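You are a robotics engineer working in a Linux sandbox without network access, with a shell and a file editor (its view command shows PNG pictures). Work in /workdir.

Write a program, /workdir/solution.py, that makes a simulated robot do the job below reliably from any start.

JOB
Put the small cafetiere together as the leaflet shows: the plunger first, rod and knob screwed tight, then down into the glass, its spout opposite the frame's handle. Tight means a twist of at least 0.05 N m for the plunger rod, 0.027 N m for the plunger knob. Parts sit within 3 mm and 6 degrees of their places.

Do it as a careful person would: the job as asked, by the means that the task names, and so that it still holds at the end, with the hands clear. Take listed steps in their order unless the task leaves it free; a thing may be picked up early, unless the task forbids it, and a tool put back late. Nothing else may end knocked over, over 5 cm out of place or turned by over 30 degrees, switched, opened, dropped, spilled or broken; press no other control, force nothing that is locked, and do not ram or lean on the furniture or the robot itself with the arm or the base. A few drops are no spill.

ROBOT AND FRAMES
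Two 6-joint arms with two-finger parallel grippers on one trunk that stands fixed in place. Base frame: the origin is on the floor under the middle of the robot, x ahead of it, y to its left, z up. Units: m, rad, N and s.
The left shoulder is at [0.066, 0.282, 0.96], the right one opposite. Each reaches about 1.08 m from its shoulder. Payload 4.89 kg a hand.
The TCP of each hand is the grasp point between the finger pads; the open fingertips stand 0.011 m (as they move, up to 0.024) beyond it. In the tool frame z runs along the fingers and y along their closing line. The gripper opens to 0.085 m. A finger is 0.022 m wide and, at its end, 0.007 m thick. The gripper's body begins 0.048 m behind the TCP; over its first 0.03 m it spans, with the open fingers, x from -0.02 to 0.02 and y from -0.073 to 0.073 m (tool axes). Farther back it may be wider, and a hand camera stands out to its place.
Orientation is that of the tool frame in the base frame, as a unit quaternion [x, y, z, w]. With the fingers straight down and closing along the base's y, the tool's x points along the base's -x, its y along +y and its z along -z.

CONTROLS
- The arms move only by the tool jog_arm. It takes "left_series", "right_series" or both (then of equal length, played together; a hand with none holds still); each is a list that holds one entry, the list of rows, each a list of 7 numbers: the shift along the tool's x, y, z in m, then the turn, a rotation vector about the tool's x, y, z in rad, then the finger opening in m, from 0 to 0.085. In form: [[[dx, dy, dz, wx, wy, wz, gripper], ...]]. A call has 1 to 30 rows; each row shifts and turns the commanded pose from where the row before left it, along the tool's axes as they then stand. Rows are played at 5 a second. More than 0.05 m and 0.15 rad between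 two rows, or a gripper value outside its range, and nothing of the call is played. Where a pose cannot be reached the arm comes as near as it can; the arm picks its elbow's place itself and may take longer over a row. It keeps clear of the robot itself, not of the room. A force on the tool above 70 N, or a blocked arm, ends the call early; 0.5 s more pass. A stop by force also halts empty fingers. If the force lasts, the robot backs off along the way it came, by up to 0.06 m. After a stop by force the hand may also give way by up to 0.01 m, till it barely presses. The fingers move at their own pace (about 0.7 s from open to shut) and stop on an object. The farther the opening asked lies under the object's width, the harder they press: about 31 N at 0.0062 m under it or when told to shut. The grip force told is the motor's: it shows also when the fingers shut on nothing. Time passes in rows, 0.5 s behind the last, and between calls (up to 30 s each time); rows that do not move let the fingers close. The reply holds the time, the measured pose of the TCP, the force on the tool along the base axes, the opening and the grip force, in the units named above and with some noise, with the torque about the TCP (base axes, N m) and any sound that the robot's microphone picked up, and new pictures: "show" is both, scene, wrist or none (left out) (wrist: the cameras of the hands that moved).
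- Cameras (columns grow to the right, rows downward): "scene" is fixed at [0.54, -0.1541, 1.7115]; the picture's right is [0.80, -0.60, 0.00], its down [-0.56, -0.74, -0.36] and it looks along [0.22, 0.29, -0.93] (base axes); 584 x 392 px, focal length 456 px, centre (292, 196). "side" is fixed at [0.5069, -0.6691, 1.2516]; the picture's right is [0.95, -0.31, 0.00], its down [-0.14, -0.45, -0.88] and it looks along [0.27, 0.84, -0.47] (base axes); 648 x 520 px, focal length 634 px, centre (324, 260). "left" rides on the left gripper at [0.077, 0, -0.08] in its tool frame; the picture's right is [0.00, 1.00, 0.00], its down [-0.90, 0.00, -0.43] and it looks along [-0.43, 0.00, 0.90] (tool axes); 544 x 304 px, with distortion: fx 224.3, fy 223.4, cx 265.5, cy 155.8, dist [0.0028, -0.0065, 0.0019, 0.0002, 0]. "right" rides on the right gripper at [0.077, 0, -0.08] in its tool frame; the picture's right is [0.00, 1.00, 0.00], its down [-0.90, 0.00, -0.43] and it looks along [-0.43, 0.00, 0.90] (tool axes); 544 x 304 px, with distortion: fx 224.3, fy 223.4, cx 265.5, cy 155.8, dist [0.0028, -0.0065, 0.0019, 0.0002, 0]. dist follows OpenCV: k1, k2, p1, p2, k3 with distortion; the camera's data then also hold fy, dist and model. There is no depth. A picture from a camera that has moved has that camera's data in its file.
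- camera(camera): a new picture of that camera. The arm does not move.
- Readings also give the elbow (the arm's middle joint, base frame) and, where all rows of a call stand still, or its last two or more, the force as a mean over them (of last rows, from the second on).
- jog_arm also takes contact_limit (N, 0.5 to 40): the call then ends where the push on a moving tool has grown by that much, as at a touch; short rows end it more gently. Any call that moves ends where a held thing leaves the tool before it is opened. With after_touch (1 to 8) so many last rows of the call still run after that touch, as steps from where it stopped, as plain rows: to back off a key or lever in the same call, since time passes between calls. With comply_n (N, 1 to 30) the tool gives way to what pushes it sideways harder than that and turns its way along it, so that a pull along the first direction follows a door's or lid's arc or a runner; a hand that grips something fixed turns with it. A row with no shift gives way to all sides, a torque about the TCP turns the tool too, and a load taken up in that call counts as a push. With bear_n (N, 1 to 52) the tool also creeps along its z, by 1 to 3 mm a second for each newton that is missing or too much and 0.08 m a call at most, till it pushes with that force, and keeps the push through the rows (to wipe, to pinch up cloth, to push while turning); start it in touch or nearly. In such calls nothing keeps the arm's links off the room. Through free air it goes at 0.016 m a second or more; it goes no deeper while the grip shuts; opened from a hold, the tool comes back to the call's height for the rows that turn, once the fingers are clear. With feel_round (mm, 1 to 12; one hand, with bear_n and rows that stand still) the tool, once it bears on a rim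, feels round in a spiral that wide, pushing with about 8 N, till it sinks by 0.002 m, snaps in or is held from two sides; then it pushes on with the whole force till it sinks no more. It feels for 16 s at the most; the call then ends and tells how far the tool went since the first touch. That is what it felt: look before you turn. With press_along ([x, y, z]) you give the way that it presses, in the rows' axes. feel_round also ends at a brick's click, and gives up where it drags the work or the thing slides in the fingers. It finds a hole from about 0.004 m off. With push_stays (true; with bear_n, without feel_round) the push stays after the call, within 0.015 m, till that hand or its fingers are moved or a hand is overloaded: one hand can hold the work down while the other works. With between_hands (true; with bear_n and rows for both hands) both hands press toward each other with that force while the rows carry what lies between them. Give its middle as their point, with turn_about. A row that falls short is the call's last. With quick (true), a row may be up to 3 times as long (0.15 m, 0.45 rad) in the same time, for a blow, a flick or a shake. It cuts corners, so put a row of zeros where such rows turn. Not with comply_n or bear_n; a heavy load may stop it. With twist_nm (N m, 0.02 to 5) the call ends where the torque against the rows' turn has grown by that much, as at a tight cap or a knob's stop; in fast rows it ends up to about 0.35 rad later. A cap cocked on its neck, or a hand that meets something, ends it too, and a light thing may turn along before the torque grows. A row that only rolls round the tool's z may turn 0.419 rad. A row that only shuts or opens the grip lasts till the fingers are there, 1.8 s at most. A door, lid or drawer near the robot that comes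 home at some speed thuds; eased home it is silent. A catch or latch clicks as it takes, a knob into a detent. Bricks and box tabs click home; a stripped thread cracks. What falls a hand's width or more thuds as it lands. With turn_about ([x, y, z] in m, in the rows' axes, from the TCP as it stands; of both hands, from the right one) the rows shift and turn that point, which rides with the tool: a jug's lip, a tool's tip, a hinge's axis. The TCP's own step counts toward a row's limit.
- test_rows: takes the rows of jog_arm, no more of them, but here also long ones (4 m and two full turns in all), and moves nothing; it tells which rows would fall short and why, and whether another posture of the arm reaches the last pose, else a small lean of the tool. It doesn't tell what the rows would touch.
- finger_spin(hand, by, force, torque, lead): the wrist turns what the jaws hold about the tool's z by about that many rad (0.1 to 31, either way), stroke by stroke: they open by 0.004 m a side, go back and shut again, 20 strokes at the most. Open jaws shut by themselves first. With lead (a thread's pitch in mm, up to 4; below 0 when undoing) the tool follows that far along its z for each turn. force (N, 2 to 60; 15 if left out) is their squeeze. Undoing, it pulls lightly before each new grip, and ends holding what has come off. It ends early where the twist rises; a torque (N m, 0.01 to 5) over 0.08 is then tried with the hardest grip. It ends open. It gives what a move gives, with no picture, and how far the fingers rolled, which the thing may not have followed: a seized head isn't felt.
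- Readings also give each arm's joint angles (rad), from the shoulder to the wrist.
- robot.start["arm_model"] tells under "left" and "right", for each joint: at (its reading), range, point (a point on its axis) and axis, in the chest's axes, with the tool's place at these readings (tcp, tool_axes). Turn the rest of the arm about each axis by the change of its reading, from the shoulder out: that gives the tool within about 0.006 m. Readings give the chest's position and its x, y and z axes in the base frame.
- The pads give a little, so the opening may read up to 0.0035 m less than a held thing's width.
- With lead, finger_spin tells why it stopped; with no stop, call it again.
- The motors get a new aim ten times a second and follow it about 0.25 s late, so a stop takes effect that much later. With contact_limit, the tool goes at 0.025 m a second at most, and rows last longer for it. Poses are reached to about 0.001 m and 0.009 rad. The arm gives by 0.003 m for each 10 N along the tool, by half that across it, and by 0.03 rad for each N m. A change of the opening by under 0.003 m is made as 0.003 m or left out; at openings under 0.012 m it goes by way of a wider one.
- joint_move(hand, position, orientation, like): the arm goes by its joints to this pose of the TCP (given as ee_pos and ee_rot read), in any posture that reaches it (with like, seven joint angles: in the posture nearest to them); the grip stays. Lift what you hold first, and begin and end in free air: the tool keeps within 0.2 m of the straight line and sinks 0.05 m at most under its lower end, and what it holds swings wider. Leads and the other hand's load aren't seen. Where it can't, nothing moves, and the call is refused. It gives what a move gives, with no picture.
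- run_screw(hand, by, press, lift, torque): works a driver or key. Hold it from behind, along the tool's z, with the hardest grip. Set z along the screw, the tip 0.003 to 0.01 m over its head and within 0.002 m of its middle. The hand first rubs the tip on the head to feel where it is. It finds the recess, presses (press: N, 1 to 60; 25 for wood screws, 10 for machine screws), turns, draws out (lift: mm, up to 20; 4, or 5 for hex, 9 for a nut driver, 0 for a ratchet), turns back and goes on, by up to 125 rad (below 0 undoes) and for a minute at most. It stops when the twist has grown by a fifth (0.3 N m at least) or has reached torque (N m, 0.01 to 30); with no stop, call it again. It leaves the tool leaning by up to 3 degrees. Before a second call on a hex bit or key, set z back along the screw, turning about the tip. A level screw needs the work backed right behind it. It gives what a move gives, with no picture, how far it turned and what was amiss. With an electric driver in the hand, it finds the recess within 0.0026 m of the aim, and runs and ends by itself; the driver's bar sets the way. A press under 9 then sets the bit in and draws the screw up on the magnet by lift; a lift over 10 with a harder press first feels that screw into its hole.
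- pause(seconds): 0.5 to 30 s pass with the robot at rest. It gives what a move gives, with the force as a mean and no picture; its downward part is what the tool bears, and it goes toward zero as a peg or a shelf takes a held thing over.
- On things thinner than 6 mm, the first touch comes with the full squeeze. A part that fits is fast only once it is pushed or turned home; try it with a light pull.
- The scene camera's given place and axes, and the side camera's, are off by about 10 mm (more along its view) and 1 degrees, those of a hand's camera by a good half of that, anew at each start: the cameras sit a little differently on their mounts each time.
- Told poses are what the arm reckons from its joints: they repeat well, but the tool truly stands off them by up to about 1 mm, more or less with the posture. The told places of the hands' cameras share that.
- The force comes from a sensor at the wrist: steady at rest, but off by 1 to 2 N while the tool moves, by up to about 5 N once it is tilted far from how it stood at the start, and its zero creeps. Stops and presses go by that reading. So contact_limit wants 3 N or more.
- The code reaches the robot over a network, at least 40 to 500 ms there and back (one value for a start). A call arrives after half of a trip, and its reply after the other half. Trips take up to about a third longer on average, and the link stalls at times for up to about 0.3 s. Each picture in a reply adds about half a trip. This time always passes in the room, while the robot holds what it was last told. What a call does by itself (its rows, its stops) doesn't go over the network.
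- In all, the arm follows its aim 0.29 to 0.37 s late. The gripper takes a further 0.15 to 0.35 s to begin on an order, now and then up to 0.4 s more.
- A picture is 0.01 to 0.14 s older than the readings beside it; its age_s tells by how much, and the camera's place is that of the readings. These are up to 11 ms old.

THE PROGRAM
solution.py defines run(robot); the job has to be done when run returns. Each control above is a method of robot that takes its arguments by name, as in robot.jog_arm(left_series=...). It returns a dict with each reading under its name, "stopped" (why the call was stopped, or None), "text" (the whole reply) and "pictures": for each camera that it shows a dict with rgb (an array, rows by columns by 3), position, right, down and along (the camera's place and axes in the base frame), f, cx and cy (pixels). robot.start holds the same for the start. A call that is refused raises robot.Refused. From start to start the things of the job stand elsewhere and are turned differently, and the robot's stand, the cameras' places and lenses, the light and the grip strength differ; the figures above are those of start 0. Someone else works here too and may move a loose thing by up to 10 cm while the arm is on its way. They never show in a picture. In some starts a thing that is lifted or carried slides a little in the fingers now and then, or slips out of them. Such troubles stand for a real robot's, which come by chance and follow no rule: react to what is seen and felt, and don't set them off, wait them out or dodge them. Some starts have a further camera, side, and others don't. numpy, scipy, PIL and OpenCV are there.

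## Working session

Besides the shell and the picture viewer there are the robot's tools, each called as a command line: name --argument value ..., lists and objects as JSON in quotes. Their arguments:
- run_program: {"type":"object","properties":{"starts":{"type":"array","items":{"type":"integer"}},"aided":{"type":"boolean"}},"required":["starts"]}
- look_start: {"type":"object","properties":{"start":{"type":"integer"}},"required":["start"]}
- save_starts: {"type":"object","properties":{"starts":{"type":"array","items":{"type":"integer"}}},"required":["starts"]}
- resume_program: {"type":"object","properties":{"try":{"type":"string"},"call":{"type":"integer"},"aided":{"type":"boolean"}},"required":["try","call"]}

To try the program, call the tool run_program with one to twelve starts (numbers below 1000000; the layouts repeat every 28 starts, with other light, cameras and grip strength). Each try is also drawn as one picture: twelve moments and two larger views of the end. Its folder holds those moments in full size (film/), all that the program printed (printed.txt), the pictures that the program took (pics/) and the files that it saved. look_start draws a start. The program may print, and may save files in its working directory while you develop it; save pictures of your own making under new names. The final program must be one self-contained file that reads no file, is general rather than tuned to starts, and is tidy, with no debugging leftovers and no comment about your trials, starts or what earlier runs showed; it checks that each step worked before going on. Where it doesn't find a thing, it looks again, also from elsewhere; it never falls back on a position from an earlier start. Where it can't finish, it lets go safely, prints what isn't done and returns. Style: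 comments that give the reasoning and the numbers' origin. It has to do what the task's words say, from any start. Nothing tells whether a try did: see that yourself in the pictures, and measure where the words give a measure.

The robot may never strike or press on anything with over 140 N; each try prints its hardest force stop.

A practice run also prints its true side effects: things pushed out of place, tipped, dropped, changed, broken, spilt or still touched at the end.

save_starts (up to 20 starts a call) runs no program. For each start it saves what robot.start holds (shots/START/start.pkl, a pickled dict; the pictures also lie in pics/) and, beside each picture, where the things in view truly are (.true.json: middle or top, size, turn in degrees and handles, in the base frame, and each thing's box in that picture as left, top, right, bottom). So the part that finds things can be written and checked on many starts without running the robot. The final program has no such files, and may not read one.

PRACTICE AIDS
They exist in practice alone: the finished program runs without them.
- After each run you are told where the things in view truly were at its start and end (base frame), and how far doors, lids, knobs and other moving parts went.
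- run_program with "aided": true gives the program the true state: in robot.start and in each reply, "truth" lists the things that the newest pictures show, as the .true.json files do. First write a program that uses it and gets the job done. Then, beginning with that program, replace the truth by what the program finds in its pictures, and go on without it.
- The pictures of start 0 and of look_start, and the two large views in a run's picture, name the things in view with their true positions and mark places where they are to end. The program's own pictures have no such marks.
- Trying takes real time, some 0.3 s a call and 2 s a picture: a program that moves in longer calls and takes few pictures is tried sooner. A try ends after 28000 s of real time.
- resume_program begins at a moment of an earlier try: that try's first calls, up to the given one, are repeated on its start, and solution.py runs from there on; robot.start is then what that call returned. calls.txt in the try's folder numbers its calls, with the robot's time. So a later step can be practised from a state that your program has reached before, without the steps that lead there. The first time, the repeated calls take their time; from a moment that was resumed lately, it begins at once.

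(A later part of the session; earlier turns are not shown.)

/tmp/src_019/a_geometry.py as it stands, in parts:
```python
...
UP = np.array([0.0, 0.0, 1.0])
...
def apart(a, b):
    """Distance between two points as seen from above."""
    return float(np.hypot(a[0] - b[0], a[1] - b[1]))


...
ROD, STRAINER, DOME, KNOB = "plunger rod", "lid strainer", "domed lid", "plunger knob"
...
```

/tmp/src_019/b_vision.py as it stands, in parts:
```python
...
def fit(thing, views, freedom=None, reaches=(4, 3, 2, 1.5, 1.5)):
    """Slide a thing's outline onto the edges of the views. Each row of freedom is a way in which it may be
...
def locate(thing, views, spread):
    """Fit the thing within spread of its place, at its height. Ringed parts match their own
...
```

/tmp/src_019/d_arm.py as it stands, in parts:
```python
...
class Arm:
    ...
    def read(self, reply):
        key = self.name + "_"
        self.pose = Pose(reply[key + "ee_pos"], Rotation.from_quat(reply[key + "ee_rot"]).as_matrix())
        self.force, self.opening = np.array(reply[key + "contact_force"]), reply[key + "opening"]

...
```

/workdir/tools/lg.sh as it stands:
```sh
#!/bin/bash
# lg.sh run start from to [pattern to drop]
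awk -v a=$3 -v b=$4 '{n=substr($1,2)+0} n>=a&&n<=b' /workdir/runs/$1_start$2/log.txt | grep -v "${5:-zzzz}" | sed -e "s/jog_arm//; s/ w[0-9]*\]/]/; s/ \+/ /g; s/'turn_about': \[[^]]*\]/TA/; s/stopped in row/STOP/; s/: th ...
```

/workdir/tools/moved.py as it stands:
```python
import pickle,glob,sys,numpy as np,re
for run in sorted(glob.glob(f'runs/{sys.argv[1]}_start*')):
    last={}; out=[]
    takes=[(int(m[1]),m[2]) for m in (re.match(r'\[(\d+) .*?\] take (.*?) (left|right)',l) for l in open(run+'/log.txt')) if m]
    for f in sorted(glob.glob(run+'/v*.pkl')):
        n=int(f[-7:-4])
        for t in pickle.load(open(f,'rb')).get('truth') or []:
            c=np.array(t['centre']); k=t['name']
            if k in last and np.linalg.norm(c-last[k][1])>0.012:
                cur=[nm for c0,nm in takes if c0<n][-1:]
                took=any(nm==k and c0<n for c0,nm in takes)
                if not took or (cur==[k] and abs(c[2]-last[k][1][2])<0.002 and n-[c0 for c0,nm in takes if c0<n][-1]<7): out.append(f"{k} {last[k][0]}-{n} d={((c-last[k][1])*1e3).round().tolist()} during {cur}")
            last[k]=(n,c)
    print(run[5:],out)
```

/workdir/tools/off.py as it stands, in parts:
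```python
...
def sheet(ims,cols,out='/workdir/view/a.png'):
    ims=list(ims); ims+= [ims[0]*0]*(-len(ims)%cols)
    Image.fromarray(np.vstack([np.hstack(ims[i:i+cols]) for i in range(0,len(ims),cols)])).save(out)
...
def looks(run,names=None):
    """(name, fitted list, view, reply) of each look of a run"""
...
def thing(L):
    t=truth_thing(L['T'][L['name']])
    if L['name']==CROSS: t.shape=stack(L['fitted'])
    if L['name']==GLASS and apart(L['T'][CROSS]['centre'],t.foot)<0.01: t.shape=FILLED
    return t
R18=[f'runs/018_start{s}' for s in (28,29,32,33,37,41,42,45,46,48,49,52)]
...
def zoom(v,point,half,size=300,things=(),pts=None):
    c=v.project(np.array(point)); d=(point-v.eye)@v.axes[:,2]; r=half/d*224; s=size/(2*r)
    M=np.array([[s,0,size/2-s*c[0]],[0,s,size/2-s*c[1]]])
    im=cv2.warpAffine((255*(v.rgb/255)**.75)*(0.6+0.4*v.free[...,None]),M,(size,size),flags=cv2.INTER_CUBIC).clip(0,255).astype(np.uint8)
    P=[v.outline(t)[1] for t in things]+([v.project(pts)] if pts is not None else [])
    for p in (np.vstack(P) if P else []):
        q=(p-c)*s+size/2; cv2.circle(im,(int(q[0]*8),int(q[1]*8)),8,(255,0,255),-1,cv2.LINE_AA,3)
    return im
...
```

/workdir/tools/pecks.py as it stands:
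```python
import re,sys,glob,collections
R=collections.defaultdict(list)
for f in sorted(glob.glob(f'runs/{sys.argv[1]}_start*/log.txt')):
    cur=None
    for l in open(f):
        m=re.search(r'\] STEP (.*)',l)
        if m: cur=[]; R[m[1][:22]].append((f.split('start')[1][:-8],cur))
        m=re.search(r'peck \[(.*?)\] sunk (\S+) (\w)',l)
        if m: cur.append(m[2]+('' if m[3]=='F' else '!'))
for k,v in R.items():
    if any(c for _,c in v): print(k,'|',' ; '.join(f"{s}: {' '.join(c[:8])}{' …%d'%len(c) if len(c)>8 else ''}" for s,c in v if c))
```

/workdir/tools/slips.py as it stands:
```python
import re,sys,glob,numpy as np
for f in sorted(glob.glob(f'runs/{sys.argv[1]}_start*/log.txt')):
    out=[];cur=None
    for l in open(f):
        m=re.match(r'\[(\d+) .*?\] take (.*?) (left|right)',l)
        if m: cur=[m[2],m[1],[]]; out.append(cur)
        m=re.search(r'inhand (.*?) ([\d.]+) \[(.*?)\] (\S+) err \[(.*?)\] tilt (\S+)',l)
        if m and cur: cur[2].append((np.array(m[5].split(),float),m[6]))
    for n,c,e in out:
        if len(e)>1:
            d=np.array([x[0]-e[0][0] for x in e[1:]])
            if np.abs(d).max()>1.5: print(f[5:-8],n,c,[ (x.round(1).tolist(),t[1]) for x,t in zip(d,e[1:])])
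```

run_program --starts '[58,59,63,64,66,67,68,71,72,75,78,79]' --aided true

```text
start 58: the program ran to its end; ended at 1218 s after 511 calls; force stops 0; side effects: none; picture: runs/019_start58/film.png
truly, at the start (base frame, m): cafetiere frame middle [0.874, 0.229, 0.785], turned -47.0 degrees; cafetiere glass middle [0.883, 0.376, 0.805], turned -48.0 degrees; cross plate middle [0.647, -0.116, 0.753], turned -91.0 degrees; fine filter middle [0.733, -0.117, 0.769], turned 92.0 degrees; coarse filter middle [0.735, -0.199, 0.769], turned 92.0 degrees; spiral plate middle [0.731, -0.035, 0.771], turned 92.0 degrees; lid strainer middle [0.931, -0.029, 0.752], turned 65.0 degrees; domed lid middle [0.919, -0.136, 0.752], turned 77.0 degrees; plunger rod middle [0.815, -0.199, 0.818], turned 92.0 degrees; plunger knob middle [0.711, 0.144, 0.751], turned -62.0 degrees; drying rack middle [0.771, -0.116, 0.758], turned -88.0 degrees; ring burr middle [0.72, -0.44, 0.752], turned 90.0 degrees
truly, at the end (base frame, m): cafetiere frame middle [0.875, 0.227, 0.785], turned -46.0 degrees; cafetiere glass middle [0.86, 0.244, 0.813], turned -49.0 degrees; cross plate middle [0.859, 0.244, 0.765], turned 100.0 degrees; fine filter middle [0.859, 0.244, 0.759], turned -47.0 degrees; coarse filter middle [0.859, 0.243, 0.762], turned -80.0 degrees; spiral plate middle [0.86, 0.244, 0.767], turned -81.0 degrees; lid strainer middle [0.859, 0.244, 0.878], turned -134.0 degrees; domed lid middle [0.858, 0.244, 0.892], turned -129.0 degrees; plunger rod middle [0.859, 0.244, 0.844], turned -43.0 degrees; plunger knob middle [0.859, 0.244, 0.921], turned 117.0 degrees; ring burr middle [0.72, -0.44, 0.752], turned 90.0 degrees; grounds drawer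 middle [0.721, -0.54, 0.76], turned -90.0 degrees
Could not put the plunger rod on: the plunger rod went down beside its thread.
Could not put the plunger rod on: the plunger rod went down beside its thread.
Could not put the plunger rod on: the plunger rod went down beside its thread.
The cafetiere is together.

start 59: the program ran to its end; ended at 1136 s after 491 calls; force stops 0; side effects: none; picture: runs/019_start59/film.png
truly, at the start (base frame, m): cafetiere frame middle [0.703, 0.278, 0.785], turned 83.0 degrees; cafetiere glass middle [0.827, 0.269, 0.805], turned 155.0 degrees; cross plate middle [0.836, 0.148, 0.753], turned 166.0 degrees; fine filter middle [0.742, -0.075, 0.769], turned 90.0 degrees; coarse filter middle [0.742, -0.157, 0.769], turned 90.0 degrees; spiral plate middle [0.742, 0.007, 0.771], turned 90.0 degrees; lid strainer middle [0.65, -0.134, 0.752], turned -57.0 degrees; domed lid middle [0.907, -0.128, 0.752], turned -87.0 degrees; plunger rod middle [0.822, -0.16, 0.818], turned 90.0 degrees; plunger knob middle [0.85, 0.356, 0.751], turned -149.0 degrees; ring burr middle [0.72, -0.39, 0.752], turned 90.0 degrees; drying rack middle [0.78, -0.075, 0.758], turned -90.0 degrees
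truly, at the end (base frame, m): cafetiere frame middle [0.703, 0.278, 0.785], turned 83.0 degrees; cafetiere glass middle [0.701, 0.255, 0.813], turned 83.0 degrees; cross plate middle [0.701, 0.254, 0.765], turned -156.0 degrees; fine filter middle [0.701, 0.255, 0.759], turned 129.0 degrees; coarse filter middle [0.701, 0.255, 0.762], turned 132.0 degrees; spiral plate middle [0.701, 0.255, 0.767], turned 142.0 degrees; lid strainer middle [0.701, 0.255, 0.878], turned 73.0 degrees; domed lid middle [0.702, 0.254, 0.892], turned 56.0 degrees; plunger rod middle [0.701, 0.254, 0.844], turned 133.0 degrees; plunger knob middle [0.701, 0.254, 0.921], turned 62.0 degrees; grounds drawer middle [0.721, -0.49, 0.76], turned -90.0 degrees; crank middle [0.665, -0.629, 0.752], turned -90.0 degrees; ring burr middle [0.72, -0.39, 0.752], turned 90.0 degrees
Could not put the plunger rod on: the plunger rod went down beside its thread.
Could not put the lid strainer on: the lid strainer is not where it was.
The cafetiere is together.

start 63: the program ran to its end; ended at 1109 s after 442 calls; force stops 0; side effects: none; picture: runs/019_start63/film.png
truly, at the start (base frame, m): cafetiere frame middle [0.832, 0.212, 0.785], turned -69.0 degrees; cafetiere glass middle [0.786, 0.407, 0.805], turned 44.0 degrees; cross plate middle [0.686, 0.099, 0.753], turned -105.0 degrees; fine filter middle [0.793, -0.108, 0.769], turned 60.0 degrees; coarse filter middle [0.751, -0.179, 0.769], turned 60.0 degrees; spiral plate middle [0.835, -0.038, 0.771], turned 60.0 degrees; lid strainer middle [0.634, -0.014, 0.752], turned 88.0 degrees; domed lid middle [0.648, -0.186, 0.752], turned -89.0 degrees; plunger rod middle [0.819, -0.222, 0.818], turned 60.0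 degrees; plunger knob middle [0.691, 0.264, 0.751], turned 63.0 degrees; ring burr middle [0.72, -0.39, 0.752], turned 90.0 degrees; drying rack middle [0.826, -0.128, 0.758], turned -120.0 degrees; crank knob middle [0.82, -0.38, 0.757], turned 90.0 degrees; grounds drawer middle [0.721, -0.49, 0.76], turned -90.0 degrees
truly, at the end (base frame, m): cafetiere frame middle [0.832, 0.212, 0.785], turned -69.0 degrees; cafetiere glass middle [0.824, 0.232, 0.813], turned -69.0 degrees; cross plate middle [0.825, 0.233, 0.765], turned 83.0 degrees; fine filter middle [0.824, 0.233, 0.759], turned -113.0 degrees; coarse filter middle [0.824, 0.232, 0.762], turned -97.0 degrees; spiral plate middle [0.825, 0.233, 0.767], turned -113.0 degrees; lid strainer middle [0.825, 0.233, 0.878], turned 164.0 degrees; domed lid middle [0.825, 0.233, 0.892], turned -15.0 degrees; plunger rod middle [0.825, 0.233, 0.844], turned -106.0 degrees; plunger knob middle [0.825, 0.233, 0.921], turned 172.0 degrees; grounds drawer middle [0.721, -0.49, 0.76], turned -90.0 degrees; crank middle [0.665, -0.629, 0.752], turned -90.0 degrees; ring burr middle [0.72, -0.39, 0.752], turned 90.0 degrees
The cafetiere is together.

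start 64: the program ran to its end; ended at 1013 s after 401 calls; force stops 0; side effects: none; picture: runs/019_start64/film.png
truly, at the start (base frame, m): cafetiere frame middle [0.78, 0.137, 0.785], turned -32.0 degrees; cafetiere glass middle [0.899, 0.319, 0.805], turned -23.0 degrees; cross plate middle [0.739, 0.359, 0.753], turned 108.0 degrees; fine filter middle [0.744, -0.125, 0.769], turned 89.0 degrees; coarse filter middle [0.743, -0.207, 0.769], turned 89.0 degrees; spiral plate middle [0.744, -0.043, 0.771], turned 89.0 degrees; lid strainer middle [0.632, 0.146, 0.752], turned 175.0 degrees; domed lid middle [0.927, 0.068, 0.752], turned -43.0 degrees; plunger rod middle [0.823, -0.211, 0.818], turned 89.0 degrees; plunger knob middle [0.66, 0.024, 0.751], turned 87.0 degrees; drying rack middle [0.782, -0.126, 0.758], turned -91.0 degrees; ring burr middle [0.72, -0.39, 0.752], turned 90.0 degrees; crank knob middle [0.82, -0.38, 0.757], turned 90.0 degrees
truly, at the end (base frame, m): cafetiere frame middle [0.781, 0.136, 0.785], turned -31.0 degrees; cafetiere glass middle [0.762, 0.148, 0.813], turned -33.0 degrees; cross plate middle [0.762, 0.149, 0.765], turned -71.0 degrees; fine filter middle [0.762, 0.149, 0.759], turned -76.0 degrees; coarse filter middle [0.762, 0.148, 0.762], turned -52.0 degrees; spiral plate middle [0.762, 0.148, 0.767], turned -46.0 degrees; lid strainer middle [0.762, 0.149, 0.878], turned -66.0 degrees; domed lid middle [0.762, 0.149, 0.892], turned 45.0 degrees; plunger rod middle [0.762, 0.149, 0.844], turned -66.0 degrees; plunger knob middle [0.762, 0.149, 0.921], turned -123.0 degrees; grounds drawer middle [0.721, -0.49, 0.76], turned -90.0 degrees; crank middle [0.665, -0.629, 0.752], turned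 -90.0 degrees; ring burr middle [0.72, -0.39, 0.752], turned 90.0 degrees
The cafetiere is together.

start 66: the program ran to its end; ended at 1007 s after 445 calls; force stops 0; side effects: none; picture: runs/019_start66/film.png
truly, at the start (base frame, m): cafetiere frame middle [0.718, 0.184, 0.785], turned 84.0 degrees; cafetiere glass middle [0.851, 0.491, 0.805], turned -19.0 degrees; cross plate middle [0.909, 0.226, 0.753], turned 87.0 degrees; fine filter middle [0.76, -0.115, 0.769], turned 84.0 degrees; coarse filter middle [0.751, -0.197, 0.769], turned 84.0 degrees; spiral plate middle [0.769, -0.034, 0.771], turned 84.0 degrees; lid strainer middle [0.977, 0.11, 0.752], turned -43.0 degrees; domed lid middle [0.798, -0.306, 0.752], turned 165.0 degrees; plunger rod middle [0.83, -0.208, 0.818], turned 84.0 degrees; plunger knob middle [0.903, 0.334, 0.751], turned -78.0 degrees; drying rack middle [0.798, -0.119, 0.758], turned -96.0 degrees
truly, at the end (base frame, m): cafetiere frame middle [0.718, 0.184, 0.785], turned 84.0 degrees; cafetiere glass middle [0.715, 0.161, 0.813], turned 86.0 degrees; cross plate middle [0.715, 0.161, 0.765], turned -36.0 degrees; fine filter middle [0.715, 0.162, 0.759], turned -7.0 degrees; coarse filter middle [0.715, 0.162, 0.762], turned 50.0 degrees; spiral plate middle [0.716, 0.161, 0.767], turned 50.0 degrees; lid strainer middle [0.715, 0.162, 0.878], turned -77.0 degrees; domed lid middle [0.715, 0.161, 0.892], turned 96.0 degrees; plunger rod middle [0.715, 0.161, 0.844], turned 14.0 degrees; plunger knob middle [0.715, 0.161, 0.921], turned -169.0 degrees
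Could not lay the cross plate out: the cross plate is not where it was.
The cafetiere is together.

start 67: the program ran to its end; ended at 1039 s after 454 calls; force stops 0; side effects: none; picture: runs/019_start67/film.png
truly, at the start (base frame, m): cafetiere frame middle [0.819, 0.257, 0.785], turned -176.0 degrees; cafetiere glass middle [0.751, 0.078, 0.805], turned -149.0 degrees; cross plate middle [0.933, -0.023, 0.753], turned -170.0 degrees; fine filter middle [0.751, -0.142, 0.769], turned 90.0 degrees; coarse filter middle [0.752, -0.224, 0.769], turned 90.0 degrees; spiral plate middle [0.751, -0.06, 0.771], turned 90.0 degrees; lid strainer middle [0.921, 0.098, 0.752], turned 79.0 degrees; domed lid middle [0.657, -0.028, 0.752], turned 104.0 degrees; plunger rod middle [0.832, -0.226, 0.818], turned 90.0 degrees; plunger knob middle [0.619, 0.216, 0.751], turned 42.0 degrees; ring burr middle [0.72, -0.44, 0.752], turned 90.0 degrees; drying rack middle [0.789, -0.142, 0.758], turned -90.0 degrees; crank knob middle [0.82, -0.43, 0.757], turned 90.0 degrees; grounds drawer middle [0.721, -0.54, 0.76], turned -90.0 degrees; bean hopper middle [0.88, -0.53, 0.763], turned 90.0 degrees
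truly, at the end (base frame, m): cafetiere frame middle [0.819, 0.257, 0.785], turned -176.0 degrees; cafetiere glass middle [0.841, 0.259, 0.813], turned -176.0 degrees; cross plate middle [0.841, 0.26, 0.765], turned 161.0 degrees; fine filter middle [0.84, 0.26, 0.759], turned 180.0 degrees; coarse filter middle [0.84, 0.259, 0.762], turned 92.0 degrees; spiral plate middle [0.841, 0.259, 0.767], turned 120.0 degrees; lid strainer middle [0.84, 0.26, 0.878], turned -176.0 degrees; domed lid middle [0.84, 0.26, 0.892], turned -119.0 degrees; plunger rod middle [0.841, 0.26, 0.844], turned 157.0 degrees; plunger knob middle [0.841, 0.26, 0.921], turned -147.0 degrees; ring burr middle [0.72, -0.44, 0.752], turned 90.0 degrees; grounds drawer middle [0.721, -0.54, 0.76], turned -90.0 degrees
Could not lay the cross plate out: the cross plate is not where it was.
Could not lower the plunger into the glass: the cafetiere glass is not where it was.
Could not lower the plunger into the glass: the cafetiere glass is not where it was.
The cafetiere is together.

start 68: the program ran to its end; ended at 1038 s after 444 calls; force stops 0; side effects: none; picture: runs/019_start68/film.png
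truly, at the start (base frame, m): cafetiere frame middle [0.913, 0.142, 0.785], turned -5.0 degrees; cafetiere glass middle [0.736, 0.314, 0.805], turned 70.0 degrees; cross plate middle [0.745, 0.184, 0.753], turned -118.0 degrees; fine filter middle [0.874, -0.207, 0.769], turned 89.0 degrees; coarse filter middle [0.874, -0.289, 0.769], turned 89.0 degrees; spiral plate middle [0.875, -0.125, 0.771], turned 89.0 degrees; lid strainer middle [0.68, -0.147, 0.752], turned -167.0 degrees; domed lid middle [0.966, -0.023, 0.752], turned 148.0 degrees; plunger rod middle [0.954, -0.293, 0.818], turned 89.0 degrees; plunger knob middle [0.728, -0.01, 0.751], turned -35.0 degrees; ring burr middle [0.77, -0.49, 0.752], turned 90.0 degrees; grounds drawer middle [0.771, -0.59, 0.76], turned -90.0 degrees; crank knob middle [0.87, -0.48, 0.757], turned 90.0 degrees
truly, at the end (base frame, m): cafetiere frame middle [0.914, 0.142, 0.785], turned -6.0 degrees; cafetiere glass middle [0.891, 0.145, 0.813], turned -6.0 degrees; cross plate middle [0.892, 0.145, 0.765], turned 170.0 degrees; fine filter middle [0.891, 0.146, 0.759], turned -19.0 degrees; coarse filter middle [0.891, 0.146, 0.762], turned 6.0 degrees; spiral plate middle [0.891, 0.146, 0.767], turned 13.0 degrees; lid strainer middle [0.891, 0.146, 0.878], turned -55.0 degrees; domed lid middle [0.891, 0.146, 0.892], turned -124.0 degrees; plunger rod middle [0.892, 0.145, 0.844], turned 35.0 degrees; plunger knob middle [0.892, 0.145, 0.921], turned 54.0 degrees
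The cafetiere is together.

start 71: the program ran to its end; ended at 1377 s after 572 calls; force stops 0; side effects: none; picture: runs/019_start71/film.png
truly, at the start (base frame, m): cafetiere frame middle [0.936, 0.189, 0.785], turned -26.0 degrees; cafetiere glass middle [0.678, 0.326, 0.805], turned 28.0 degrees; cross plate middle [0.774, 0.126, 0.753], turned -151.0 degrees; fine filter middle [0.792, -0.125, 0.769], turned 90.0 degrees; coarse filter middle [0.792, -0.207, 0.769], turned 90.0 degrees; spiral plate middle [0.792, -0.043, 0.771], turned 90.0 degrees; lid strainer middle [0.973, 0.001, 0.752], turned -131.0 degrees; domed lid middle [0.695, -0.063, 0.752], turned 120.0 degrees; plunger rod middle [0.872, -0.21, 0.818], turned 90.0 degrees; plunger knob middle [0.799, 0.277, 0.751], turned -156.0 degrees
truly, at the end (base frame, m): cafetiere frame middle [0.935, 0.189, 0.785], turned -27.0 degrees; cafetiere glass middle [0.915, 0.199, 0.813], turned -26.0 degrees; cross plate middle [0.915, 0.199, 0.765], turned -40.0 degrees; fine filter middle [0.916, 0.199, 0.759], turned 170.0 degrees; coarse filter middle [0.916, 0.198, 0.762], turned -160.0 degrees; spiral plate middle [0.916, 0.198, 0.767], turned -160.0 degrees; lid strainer middle [0.915, 0.199, 0.878], turned -63.0 degrees; domed lid middle [0.915, 0.199, 0.892], turned -109.0 degrees; plunger rod middle [0.915, 0.199, 0.844], turned -153.0 degrees; plunger knob middle [0.915, 0.199, 0.921], turned -43.0 degrees
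Could not put the domed lid on: the right hand did not get where it was sent (stopped in row 4 (right hand): the held thing left the tool; the commanded pose is now the measured one).
Could not set the glass into the frame, spout opposite the handle: the cafetiere frame is not where it was.
Could not set the glass into the frame, spout opposite the handle: the cafetiere glass does not go on.
The cafetiere is together.

start 72: the program ran to its end; ended at 924 s after 382 calls; force stops 0; side effects: none; picture: runs/019_start72/film.png
truly, at the start (base frame, m): cafetiere frame middle [0.869, 0.11, 0.785], turned -54.0 degrees; cafetiere glass middle [0.806, 0.296, 0.805], turned -54.0 degrees; cross plate middle [0.719, 0.146, 0.753], turned 68.0 degrees; fine filter middle [0.734, -0.231, 0.769], turned 100.0 degrees; coarse filter middle [0.749, -0.311, 0.769], turned 100.0 degrees; spiral plate middle [0.719, -0.15, 0.771], turned 100.0 degrees; lid strainer middle [0.726, 0.017, 0.752], turned -130.0 degrees; domed lid middle [0.933, -0.061, 0.752], turned 52.0 degrees; plunger rod middle [0.828, -0.3, 0.818], turned 100.0 degrees; plunger knob middle [0.629, -0.081, 0.751], turned 43.0 degrees; drying rack middle [0.771, -0.224, 0.758], turned -80.0 degrees; ring burr middle [0.72, -0.49, 0.752], turned 90.0 degrees; crank knob middle [0.82, -0.48, 0.757], turned 90.0 degrees; grounds drawer middle [0.721, -0.59, 0.76], turned -90.0 degrees
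truly, at the end (base frame, m): cafetiere frame middle [0.868, 0.109, 0.785], turned -53.0 degrees; cafetiere glass middle [0.855, 0.127, 0.813], turned -53.0 degrees; cross plate middle [0.855, 0.128, 0.765], turned 66.0 degrees; fine filter middle [0.855, 0.128, 0.759], turned 68.0 degrees; coarse filter middle [0.855, 0.128, 0.762], turned 97.0 degrees; spiral plate middle [0.855, 0.127, 0.767], turned 112.0 degrees; lid strainer middle [0.856, 0.128, 0.878], turned 46.0 degrees; domed lid middle [0.856, 0.128, 0.892], turned -128.0 degrees; plunger rod middle [0.855, 0.128, 0.844], turned 135.0 degrees; plunger knob middle [0.855, 0.128, 0.921], turned -150.0 degrees; ring burr middle [0.72, -0.49, 0.752], turned 90.0 degrees
The cafetiere is together.

start 75: the program ran to its end; ended at 910 s after 409 calls; force stops 0; side effects: none; picture: runs/019_start75/film.png
truly, at the start (base frame, m): cafetiere frame middle [0.886, 0.066, 0.785], turned 179.0 degrees; cafetiere glass middle [0.848, 0.276, 0.805], turned 133.0 degrees; cross plate middle [0.698, -0.223, 0.753], turned -127.0 degrees; fine filter middle [0.792, -0.225, 0.769], turned 90.0 degrees; coarse filter middle [0.792, -0.307, 0.769], turned 90.0 degrees; spiral plate middle [0.792, -0.143, 0.771], turned 90.0 degrees; lid strainer middle [0.975, -0.074, 0.752], turned 43.0 degrees; domed lid middle [0.7, -0.102, 0.752], turned -145.0 degrees; plunger rod middle [0.872, -0.31, 0.818], turned 90.0 degrees; plunger knob middle [0.696, -0.009, 0.751], turned 51.0 degrees; ring burr middle [0.77, -0.54, 0.752], turned 90.0 degrees
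truly, at the end (base frame, m): cafetiere frame middle [0.886, 0.066, 0.785], turned 178.0 degrees; cafetiere glass middle [0.909, 0.066, 0.813], turned 178.0 degrees; cross plate middle [0.909, 0.066, 0.765], turned -35.0 degrees; fine filter middle [0.909, 0.065, 0.759], turned -179.0 degrees; coarse filter middle [0.91, 0.066, 0.762], turned -179.0 degrees; spiral plate middle [0.909, 0.065, 0.767], turned -165.0 degrees; lid strainer middle [0.909, 0.065, 0.878], turned -111.0 degrees; domed lid middle [0.909, 0.065, 0.892], turned 89.0 degrees; plunger rod middle [0.909, 0.066, 0.844], turned -141.0 degrees; plunger knob middle [0.909, 0.066, 0.921], turned -98.0 degrees
Could not put the domed lid on: the domed lid is not where it was.
The cafetiere is together.

start 78: the program ran to its end; ended at 856 s after 397 calls; force stops 0; side effects: none; picture: runs/019_start78/film.png
truly, at the start (base frame, m): cafetiere frame middle [0.907, 0.241, 0.785], turned 57.0 degrees; cafetiere glass middle [0.678, 0.18, 0.805], turned -7.0 degrees; cross plate middle [0.89, 0.068, 0.753], turned 121.0 degrees; fine filter middle [0.742, -0.125, 0.769], turned 90.0 degrees; coarse filter middle [0.742, -0.207, 0.769], turned 90.0 degrees; spiral plate middle [0.742, -0.043, 0.771], turned 90.0 degrees; lid strainer middle [0.9, -0.248, 0.752], turned -92.0 degrees; domed lid middle [0.656, -0.127, 0.752], turned 166.0 degrees; plunger rod middle [0.822, -0.21, 0.818], turned 90.0 degrees; plunger knob middle [0.8, 0.358, 0.751], turned 38.0 degrees; ring burr middle [0.72, -0.44, 0.752], turned 90.0 degrees; crank knob middle [0.82, -0.43, 0.757], turned 90.0 degrees; grounds drawer middle [0.721, -0.54, 0.76], turned -90.0 degrees; drying rack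 middle [0.78, -0.125, 0.758], turned -90.0 degrees; bean hopper middle [0.88, -0.53, 0.763], turned 90.0 degrees
truly, at the end (base frame, m): cafetiere frame middle [0.907, 0.241, 0.785], turned 57.0 degrees; cafetiere glass middle [0.894, 0.222, 0.813], turned 59.0 degrees; cross plate middle [0.895, 0.221, 0.765], turned -169.0 degrees; fine filter middle [0.895, 0.222, 0.759], turned -80.0 degrees; coarse filter middle [0.895, 0.222, 0.762], turned -170.0 degrees; spiral plate middle [0.895, 0.222, 0.767], turned -140.0 degrees; lid strainer middle [0.894, 0.221, 0.878], turned -164.0 degrees; domed lid middle [0.894, 0.221, 0.892], turned 70.0 degrees; plunger rod middle [0.895, 0.221, 0.844], turned -133.0 degrees; plunger knob middle [0.895, 0.221, 0.921], turned -94.0 degrees; ring burr middle [0.72, -0.44, 0.752], turned 90.0 degrees; grounds drawer middle [0.721, -0.54, 0.76], turned -90.0 degrees
The cafetiere is together.

start 79: the program ran to its end; ended at 940 s after 406 calls; force stops 0; side effects: none; picture: runs/019_start79/film.png
truly, at the start (base frame, m): cafetiere frame middle [0.871, 0.13, 0.785], turned -114.0 degrees; cafetiere glass middle [0.944, 0.273, 0.805], turned 139.0 degrees; cross plate middle [0.648, -0.135, 0.753], turned 70.0 degrees; fine filter middle [0.745, -0.165, 0.769], turned 91.0 degrees; coarse filter middle [0.746, -0.247, 0.769], turned 91.0 degrees; spiral plate middle [0.745, -0.083, 0.771], turned 91.0 degrees; lid strainer middle [0.712, 0.191, 0.752], turned -13.0 degrees; domed lid middle [0.634, 0.048, 0.752], turned 44.0 degrees; plunger rod middle [0.826, -0.25, 0.818], turned 91.0 degrees; plunger knob middle [0.745, 0.345, 0.751], turned 41.0 degrees; drying rack middle [0.783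, -0.165, 0.758], turned -89.0 degrees; ring burr middle [0.72, -0.44, 0.752], turned 90.0 degrees; crank knob middle [0.82, -0.43, 0.757], turned 90.0 degrees; grounds drawer middle [0.721, -0.54, 0.76], turned -90.0 degrees
truly, at the end (base frame, m): cafetiere frame middle [0.872, 0.129, 0.785], turned -115.0 degrees; cafetiere glass middle [0.882, 0.149, 0.813], turned -120.0 degrees; cross plate middle [0.882, 0.149, 0.765], turned 175.0 degrees; fine filter middle [0.882, 0.149, 0.759], turned -179.0 degrees; coarse filter middle [0.882, 0.15, 0.762], turned -158.0 degrees; spiral plate middle [0.882, 0.15, 0.767], turned -165.0 degrees; lid strainer middle [0.882, 0.149, 0.878], turned -98.0 degrees; domed lid middle [0.883, 0.149, 0.892], turned -48.0 degrees; plunger rod middle [0.882, 0.149, 0.844], turned -158.0 degrees; plunger knob middle [0.882, 0.149, 0.921], turned -58.0 degrees; ring burr middle [0.72, -0.44, 0.752], turned 90.0 degrees; grounds drawer middle [0.721, -0.54, 0.76], turned -90.0 degrees
The cafetiere is together.
```

```bash
cd /workdir
grep -H "TROUBLE" runs/019_*/log.txt | cut -c15-170; echo; python tools/moved.py 019 2>&1 | tail -15; echo; python tools/slips.py 019 2>&1 | tail -20
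```

```text
58/log.txt:[132 t259 w1625] TROUBLE the plunger rod went down beside its thread
58/log.txt:[162 t337 w1902] TROUBLE the plunger rod went down beside its thread
58/log.txt:[192 t416 w2171] TROUBLE the plunger rod went down beside its thread
59/log.txt:[169 t321 w1878] TROUBLE the plunger rod went down beside its thread
59/log.txt:[265 t582 w3041] TROUBLE the lid strainer is not where it was
66/log.txt:[9 t29 w214] TROUBLE the cross plate is not where it was
67/log.txt:[9 t33 w246] TROUBLE the cross plate is not where it was
67/log.txt:[342 t766 w4036] TROUBLE the cafetiere glass is not where it was
67/log.txt:[364 t817 w4292] TROUBLE the cafetiere glass is not where it was
71/log.txt:[225 t495 w2765] TROUBLE the right hand did not get where it was sent (stopped in row 4 (right hand): the held thing left the tool; the commanded
71/log.txt:[398 t946 w4739] TROUBLE the cafetiere frame is not where it was
71/log.txt:[510 t1191 w6281] TROUBLE the cafetiere glass does not go on
75/log.txt:[223 t470 w2779] TROUBLE the domed lid is not where it was

019_start58 []
019_start59 ["lid strainer 263-265 d=[12.0, 28.0, 0.0] during ['lid strainer']"]
019_start63 []
019_start64 []
019_start66 ["cross plate 7-9 d=[-53.0, -47.0, 0.0] during ['cross plate']"]
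019_start67 ["cross plate 7-9 d=[-62.0, 47.0, 0.0] during ['cross plate']"]
019_start68 []
019_start71 []
019_start72 []
019_start75 ["domed lid 221-223 d=[-6.0, -90.0, 0.0] during ['domed lid']"]
019_start78 []
019_start79 []

019_start58 coarse filter 61 [([2.7, -1.9, -4.2], '2'), ([1.9, -1.8, -3.9], '2')]
019_start58 plunger rod 112 [([-2.7, 3.5, 0.4], '0'), ([-2.5, 4.0, -0.6], '0')]
019_start58 plunger rod 170 [([2.5, -2.2, -0.1], '0'), ([1.9, -1.4, 0.7], '1')]
019_start63 cross plate 294 [([-1.8, 0.9, 0.8], '1'), ([-1.8, 0.9, 0.8], '1')]
019_start63 cafetiere glass 340 [([0.0, 1.9, 0.9], '0'), ([-0.5, 1.1, 0.5], '0')]
019_start64 cafetiere glass 364 [([0.3, -0.4, 7.7], '1'), ([0.4, -0.5, 8.1], '1')]
019_start67 plunger rod 113 [([1.8, 0.2, 0.4], '1'), ([1.4, -0.6, 0.2], '0')]
019_start72 plunger rod 93 [([1.0, -2.2, 0.0], '1'), ([1.3, -1.2, -0.4], '0')]
019_start78 plunger rod 92 [([-1.4, -0.9, 1.8], '1'), ([-0.7, -0.9, 1.7], '0')]
```

```bash
cd /workdir && python tools/pecks.py 019 2>&1 | cut -c1-260 | tail -30; grep -H "glass miss\|tight" runs/019_*/log.txt | grep -v STEP | sed 's/runs.019_start//; s/.log.txt:[^]]*]//; s/plunger //' | awk '{k=$1; $1=""; a[k]=a[k] " |" $0} END{for(k in a) print k a[k]}' | sort | cut -c1-220
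```

```text
put the fine filter on | 58: 1.0! 1.9! 1.5! 2.1! 16.6 ; 59: 0.9! 1.0! 1.0! 15.4 ; 63: 15.9 ; 64: 16.3 ; 66: 16.2 ; 67: 16.6 ; 68: 1.3! 0.4! 1.2! 15.9 ; 71: 16.0 ; 72: 1.9! 15.7 ; 75: 15.6 ; 78: 16.7 ; 79: 15.9
put the coarse filter  | 58: 4.2! 12.8 ; 59: 2.2! 2.3! 1.8! 13.4 ; 63: 1.2! 0.9! 13.2 ; 64: 2.5! 2.5! 13.2 ; 66: 13.5 ; 67: 13.8 ; 68: 13.0 ; 71: 1.3! 1.1! 1.2! 12.7 ; 72: 1.1! 1.4! 1.6! 12.5 ; 75: 13.1 ; 78: 12.9 ; 79: 13.7
put the spiral plate o | 58: 9.7 ; 59: 0.4! -0.5! -0.4! 0.3! 9.7 ; 63: 10.4 ; 64: 1.9! 1.4! 9.5 ; 66: 0.1! 1.8! 9.2 ; 67: 1.4! 10.0 ; 68: 1.9! 1.3! 9.4 ; 71: 9.9 ; 72: 9.8 ; 75: 2.0! 2.3! 10.1 ; 78: 10.0 ; 79: 10.0
put the plunger rod on | 58: 8.7 ; 58: 8.0 ; 58: 8.6 ; 58: 3.7! ; 59: -0.8! -0.9! -0.8! 8.2 ; 59: 4.3! ; 63: 3.9! ; 64: 4.5! ; 66: 4.5! ; 67: 4.4! ; 68: 4.6! ; 71: 4.7! ; 72: 4.5! ; 75: 3.1! ; 78: -0.7! 3.7! ; 79: 4.5!
put the lid strainer o | 58: 5.9 7.5 ; 59: 6.2 7.5 ; 63: 6.1 7.8 ; 64: 5.9 8.1 ; 66: 2.9! 2.4! 3.4! 3.2! 6.0 -0.3! -0.6! 7.9 ; 67: 6.0 7.6 ; 68: 5.8 -0.6! -0.4! 8.2 ; 71: 5.7 7.7 ; 72: 6.3 7.3 ; 75: 5.8 8.1 ; 78: 6.5 8.1 ; 79: 6.1 7.4
put the domed lid on | 58: 6.1 7.4 ; 59: 6.2 8.2 ; 63: 5.7 8.3 ; 64: 6.2 7.9 ; 66: 5.8 7.7 ; 67: 5.5 7.7 ; 68: 5.6 8.7 ; 71: 5.6 8.5 ; 72: 5.6 8.3 ; 75: 6.1 8.2 ; 78: 5.5 8.1 ; 79: 5.5 8.5
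put the plunger knob o | 58: 1.3! 0.1! 0.3! 4.4! ; 59: 4.2! ; 63: 3.7! ; 64: 3.7! ; 66: 1.5! 0.9! 1.1! 1.7! 4.2! ; 67: 4.8! ; 68: 1.4! 1.5! 1.1! 1.6! 4.3! ; 71: 4.2! ; 72: 4.5! ; 75: 4.5! ; 78: 4.2! ; 79: 4.2!
lower the plunger into | 58: 11.9 ; 59: 11.8 ; 63: 12.0 ; 64: 12.0 ; 66: 12.4 ; 67: 12.5 ; 68: 12.4 ; 71: 11.9 ; 72: 12.1 ; 75: 11.5 ; 78: -0.2! -0.1! 0.1! 11.9 ; 79: 12.0
set the glass into the | 58: 11.1 ; 59: 11.6 ; 63: 11.9 ; 64: 12.2 ; 66: 11.6 ; 67: 11.9 ; 68: 12.1 ; 71: 4.3! 4.0! 3.9! 4.1! 4.0! 4.1! 4.4! 4.1! …18 ; 71: 12.7 ; 72: 12.4 ; 75: 12.3 ; 78: 11.7 ; 79: 12.6
58 | tight rod 10.5 168.0 168.0 -77.0 | tight knob 10.5 132.0 -28.0 115.0 | glass miss 0.4 False | glass miss 1.4 True
59 | tight rod 10.5 42.0 42.0 92.0 | tight knob 10.5 135.0 -154.0 -83.0 | glass miss -72.7 False | glass miss -0.9 True
63 | tight rod 10.5 -169.0 -169.0 1.0 | tight knob 10.5 -91.0 -8.0 -179.0 | glass miss -115.4 False | glass miss -23.0 True | glass miss 5.1 True | glass miss -4.9 True | glass miss -0.6 True
64 | tight rod 10.5 175.0 175.0 149.0 | tight knob 10.5 -84.0 -27.0 -31.0 | glass miss -9.6 False | glass miss 0.2 True
66 | tight rod 10.5 104.0 104.0 34.0 | tight knob 10.5 86.0 -91.0 -141.0 | glass miss 105.6 False | glass miss -2.8 True
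67 | tight rod 10.5 16.0 16.0 0.0 | tight knob 10.5 -120.0 -176.0 -172.0 | glass miss -27.2 False | glass miss 1.8 True
68 | tight rod 10.5 -53.0 -53.0 67.0 | tight knob 10.5 130.0 111.0 -114.0 | glass miss -75.9 False | glass miss -2.2 True
71 | tight rod 10.5 95.0 95.0 -172.0 | tight knob 10.5 10.0 -99.0 14.0 | glass miss -54.2 False | glass miss -54.2 False | glass miss -53.0 False | glass miss -1.5 True
72 | tight rod 10.5 -32.0 -32.0 -124.0 | tight knob 10.5 -149.0 136.0 67.0 | glass miss -0.7 False | glass miss 1.7 True
75 | tight rod 10.5 9.0 9.0 98.0 | tight knob 10.5 -143.0 175.0 -79.0 | glass miss 45.0 False | glass miss -0.6 True
78 | tight rod 10.5 -1.0 -1.0 -55.0 | tight knob 10.5 -161.0 161.0 125.0 | glass miss 67.0 False | glass miss -0.9 True
79 | tight rod 10.5 -59.0 -59.0 -105.0 | tight knob 10.5 -159.0 101.0 74.0 | glass miss 113.1 False | glass miss -12.1 True | glass miss 1.4 True
```

```bash
cd /workdir && W=170 tools/lg.sh 019 58 104 132 "neighbour"; echo; W=170 tools/lg.sh 019 58 140 222 "neighbour\|  jog_arm\|survey\|bearing"
```

```text
[104 t206] r n4 p[0.7588, 0.0828, 0.8073] F[0.1, 0.2, 1.1] Tz0.01 op0.0573 
[105 t207] r n2 p[0.7595, 0.0836, 0.8066] F[0.0, 0.5, 1.4] Tz0.01 op0.0573 
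[106 t209] {CL: 5} r n6 p[0.7599, 0.0831, 0.7891] F[0.3, 0.5, 0.5] Tz0.02 op0.0573 
[107 t211] r n2 p[0.7599, 0.0831, 0.7893] F[0.3, 0.3, 0.6] Tz0.02 op0.0573 
[108 t212] r n2 p[0.7591, 0.0833, 0.789] F[-0.2, 0.4, 0.5] Tz0.01 op0.0573 
[109 t215] {CL: 3.5} r n12 p[0.7587, 0.0826, 0.7726] F[-0.2, 0.3, 0.6] Tz0.01 op0.0573 
[109 t215] peck [0 0] sunk 9.7 False
[110 t217] r n3 p[0.7587, 0.0826, 0.7727] F[-0.3, 0.2, 0.4] Tz0.02 op0.0692 
[111 t219] r n5 p[0.7587, 0.0825, 0.8204] F[0.2, -0.2, -0.2] Tz0.0 op0.0692 
[112 t220] PIC r n1 p[0.7587, 0.0825, 0.8204] F[0.3, -0.2, -0.4] Tz0.01 op0.0692 
[112 t220] look cross plate moved [-0.4 -0.8 0. ] sup 0.65 share 1.0 err [-1.4 -0.6 0. ]
[112 t220] sits spiral plate 0.74
[112 t220] STEP put the rod on
[112 t220] take rod right pitch 0.18 [15. 45.]
[113 t224] r n12 p[0.8184, -0.1989, 0.934] F[0.1, 0.7, 0.5] Tz-0.03 op0.0304 
[114 t225] PIC r n1 p[0.8184, -0.1986, 0.9339] F[0.1, 0.8, 0.6] Tz-0.03 op0.0304 
[114 t225] look rod moved [8.9 1.4 0. ] sup 0.49 share 1.0 err [9.5 1.4 0. ]
[115 t227] r n4 p[0.8251, -0.1963, 0.9328] F[0.8, 1.2, 0.6] Tz-0.03 op0.0304 
[116 t228] PIC r n1 p[0.8252, -0.1963, 0.9329] F[0.4, 1.3, 0.3] Tz-0.04 op0.0304 
[116 t228] look rod moved [-0.9 -0.1 0. ] sup 0.41 share 1.0 err [8.6 1.3 0. ]
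[117 t230] r n2 p[0.8246, -0.1972, 0.9329] F[0.6, 1.7, 0.3] Tz-0.05 op0.0304 
[118 t233] {CL: 7} r n12 p[0.8248, -0.1975, 0.8736] F[0.0, 1.2, 0.6] Tz-0.02 op0.0304 
[119 t234] r n2 p[0.8247, -0.1978, 0.8724] F[-0.4, 1.3, 0.8] Tz-0.02 op0.0304 
[120 t236] r n1 p[0.8247, -0.1978, 0.8724] F[-0.2, 0.9, 0.6] Tz-0.01 op0.0056 
[121 t237] PIC r n1 p[0.8247, -0.1978, 0.8724] F[-0.6, 1.1, 0.6] Tz-0.02 op0.0056 
[121 t237] held err [8.4 2.2 0.5]
[121 t237] inhand rod 0.5 [-8.6 -2.5 0.9] 0.033 err [8.4 2.2 0.5] tilt 0 op 0.0056
[122 t239] r n4 p[0.8247, -0.1977, 0.8923] F[-0.5, 1.3, 0.1] Tz-0.04 op0.0056 
[123 t243] r n13 p[0.7592, 0.084, 1.0416] F[0.4, 1.2, -0.2] Tz-0.01 op0.0056 
[124 t244] PIC r n1 p[0.7593, 0.0837, 1.0418] F[0.5, 1.0, 0.0] Tz-0.01 op0.0056 
[124 t244] inhand rod 0.41 [-3.8 -4.6 1. ] 0.047 err [5.7 5.7 0.9] tilt 0 op 0.0056
[124 t244] look cross plate moved [1.4 0.6 0. ] sup 0.56 share 1.0 err [0.1 0. 0. ]
[125 t246] r n6 p[0.7825, 0.1042, 0.9399] F[0.5, 0.9, -0.7] Tz-0.01 op0.0056 
[126 t247] PIC r n1 p[0.7824, 0.1042, 0.9398] F[0.3, 0.8, -0.5] Tz-0.01 op0.0056 
[126 t247] inhand rod 0.41 [-0.7 -1.2 -0.3] 0.009 err [ 5.9 6.2 -0.1] tilt 0 op 0.0056
[126 t247] look cross plate moved [-0.3 -0.4 0. ] sup 0.49 share 0.99 err [-0.3 -0.3 0. ]
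[127 t249] r n3 p[0.7603, 0.0836, 0.94] F[1.1, 2.1, -0.7] Tz-0.02 op0.0056 
[128 t250] r n2 p[0.7603, 0.0837, 0.9397] F[0.2, 1.4, -0.4] Tz-0.02 op0.0056 
[129 t254] {CL: 5} r n13 p[0.7605, 0.0836, 0.9022] F[0.2, 1.1, 0.1] Tz-0.01 op0.0056 
[130 t255] r n2 p[0.7605, 0.0836, 0.9022] F[0.0, 1.3, 0.0] Tz-0.02 op0.0056 
[131 t256] r n2 p[0.7602, 0.0831, 0.9021] F[-0.2, 1.8, -0.5] Tz-0.04 op0.0056 
[132 t259] {CL: 3.5} r n11 p[0.7602, 0.0835, 0.8862] F[0.2, 1.5, 0.9] Tz-0.01 op0.0056 
[132 t259] peck [0 0] sunk 8.7 False
[132 t259] TROUBLE the rod went down beside its thread

[140 t286] STEP put the rod on
[140 t286] take rod right pitch 0.18 [45. 45.]
[143 t302] look rod moved [7. 7.4 0. ] sup 0.44 share 1.0 err [7.3 7.4 0. ]
[145 t305] look rod moved [-1.6 -1.9 0. ] sup 0.45 share 1.0 err [5.7 5.4 0. ]
[151 t315] held err [6.1 5.1 0.1]
[151 t315] inhand rod 0.57 [-1. -1.1 1.8] -0.027 err [6.1 5.1 0.1] tilt 0 op 0.0056
[154 t322] inhand rod 0.44 [-4. -4.7 1.9] 0.034 err [5.4 5.3 0.3] tilt 0 op 0.0056
[154 t322] look cross plate moved [0. 0.6 0. ] sup 0.52 share 1.0 err [-0.1 -0.2 0. ]
[156 t325] inhand rod 0.42 [-1.1 -1.5 -0.1] 0.007 err [4.7 6. 0.8] tilt 0 op 0.0056
[156 t325] look cross plate moved [-1. -0.4 0. ] sup 0.42 share 0.98 err [-1.1 -0.6 0. ]
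[162 t337] peck [0 0] sunk 8.0 False
[162 t337] TROUBLE the rod went down beside its thread
[170 t364] STEP put the rod on
[170 t364] take rod right pitch 0.18 [75. 60.]
[173 t381] look rod moved [1.9 7.5 0. ] sup 0.48 share 1.0 err [2.6 7.6 0. ]
[175 t384] look rod moved [0.6 1.8 0. ] sup 0.5 share 1.0 err [3.1 9.4 0. ]
[181 t394] held err [ 3.2 10.4 -0.5]
[181 t394] inhand rod 0.53 [ 1.7 2.3 -2.8] -0.044 err [ 3.2 10.4 -0.5] tilt 0 op 0.0052
[184 t400] inhand rod 0.48 [ 8. 13.8 -1.2] -0.102 err [ 5.7 8.2 -0.6] tilt 0 op 0.0052
[184 t400] look cross plate moved [-0.2 0.3 0. ] sup 0.6 share 1.0 err [-0.2 -0.3 0. ]
[186 t404] inhand rod 0.44 [0.9 0.9 0.2] -0.0 err [5.1 9. 0.2] tilt 1 op 0.0052
[186 t404] look cross plate moved [-0.2 -0.2 0. ] sup 0.42 share 0.98 err [-0.5 -0.5 0. ]
[192 t416] peck [0 0] sunk 8.6 False
[192 t416] TROUBLE the rod went down beside its thread
[200 t443] STEP put the rod on
[200 t443] take rod right pitch 0.18 [345. 45.]
[203 t458] look rod moved [-1. -0.3 0. ] sup 0.47 share 1.0 err [-0.8 -0. 0. ]
[205 t461] look rod moved [ 0.2 -0.3 0. ] sup 0.49 share 1.0 err [-0.7 -0.3 0. ]
[211 t471] held err [-0.7 0.6 0.5]
[211 t471] inhand rod 0.56 [-0.8 -0.2 -0.3] 0.003 err [-0.7 0.6 0.5] tilt 0 op 0.0056
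[214 t478] inhand rod 0.45 [-0.8 -1.2 0. ] 0.004 err [ 0.2 -0.2 0.4] tilt 0 op 0.0056
[214 t478] look cross plate moved [-0.2 0.8 0. ] sup 0.6 share 1.0 err [-0.2 0.2 0. ]
[216 t482] inhand rod 0.5 [-0.3 -0.9 -0.2] 0.003 err [-0. -0.6 0.3] tilt 0 op 0.0056
[216 t482] look cross plate moved [-0.2 -0.6 0. ] sup 0.45 share 1.0 err [-0.4 -0.3 0. ]
[222 t494] peck [0 0] sunk 3.7 True
```

```bash
cd /workdir && export OMP_NUM_THREADS=1 && cat >> tools/off.py <<'E'
R19=[f'runs/019_start{s}' for s in (58,59,63,64,66,67,68,71,72,75,78,79)]
E
cat > dev/x1.py <<'E'
exec(open('/workdir/tools/off.py').read())
ims=[]
for r in R19+R18:
    o=[]
    for L in looks(r,[ROD]):
        t=thing(L); v=L['view']; a=fit(t,[v]); b=locate(t,[v],0.02)
        o.append(f'{apart(a.foot,t.foot)*1e3:.1f}/{a.support:.2f}'+(f'>{apart(b.foot,t.foot)*1e3:.1f}/{b.support:.2f}' if apart(a.foot,b.foot)>.001 else ''))
        if r.endswith('58') and L['n'] in (114,143,203): ims+=[zoom(v,t.foot+.085*UP,.085,400,[]),zoom(v,t.foot+.085*UP,.085,400,[t]),zoom(v,t.foot+.085*UP,.085,400,[b])]
    print(r[5:],*o)
sheet(ims,3)
E
python dev/x1.py
```

```text
019_start58 1.0/0.49>9.8/0.48 0.5/0.48 0.6/0.44 0.6/0.50>2.3/0.47 0.5/0.41>10.4/0.47 0.7/0.43>9.9/0.49 0.4/0.47>3.9/0.46 0.7/0.49
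019_start59 0.5/0.39>1.3/0.38 0.7/0.42>4.8/0.42 0.6/0.50 0.7/0.47>1.5/0.44
019_start63 0.2/0.45 0.2/0.46
019_start64 0.5/0.50 0.4/0.49
019_start66 0.5/0.55 0.4/0.56
019_start67 0.4/0.43 0.3/0.45
019_start68 0.9/0.60 0.6/0.55
019_start71 1.0/0.47 1.1/0.49
019_start72 1.0/0.46 0.9/0.49>0.6/0.45
019_start75 0.9/0.57>1.6/0.52 0.6/0.55
019_start78 0.4/0.58 0.5/0.57>1.1/0.56
019_start79 0.1/0.51 0.1/0.49
018_start28 0.8/0.54 0.9/0.52
018_start29 0.9/0.56 0.6/0.54>8.3/0.50
018_start32 0.8/0.61 0.9/0.63
018_start33 1.4/0.46 1.1/0.40
018_start37 0.4/0.43 0.2/0.42
018_start41 0.4/0.58>5.7/0.56 0.2/0.55
018_start42 0.4/0.56 0.3/0.56>1.5/0.53
018_start45 0.5/0.59 0.7/0.60
018_start46 0.5/0.48 0.5/0.51 0.5/0.49 0.7/0.51
018_start48 0.8/0.52 0.9/0.52
018_start49 0.3/0.54 0.3/0.52
018_start52 0.4/0.63 0.4/0.64
```

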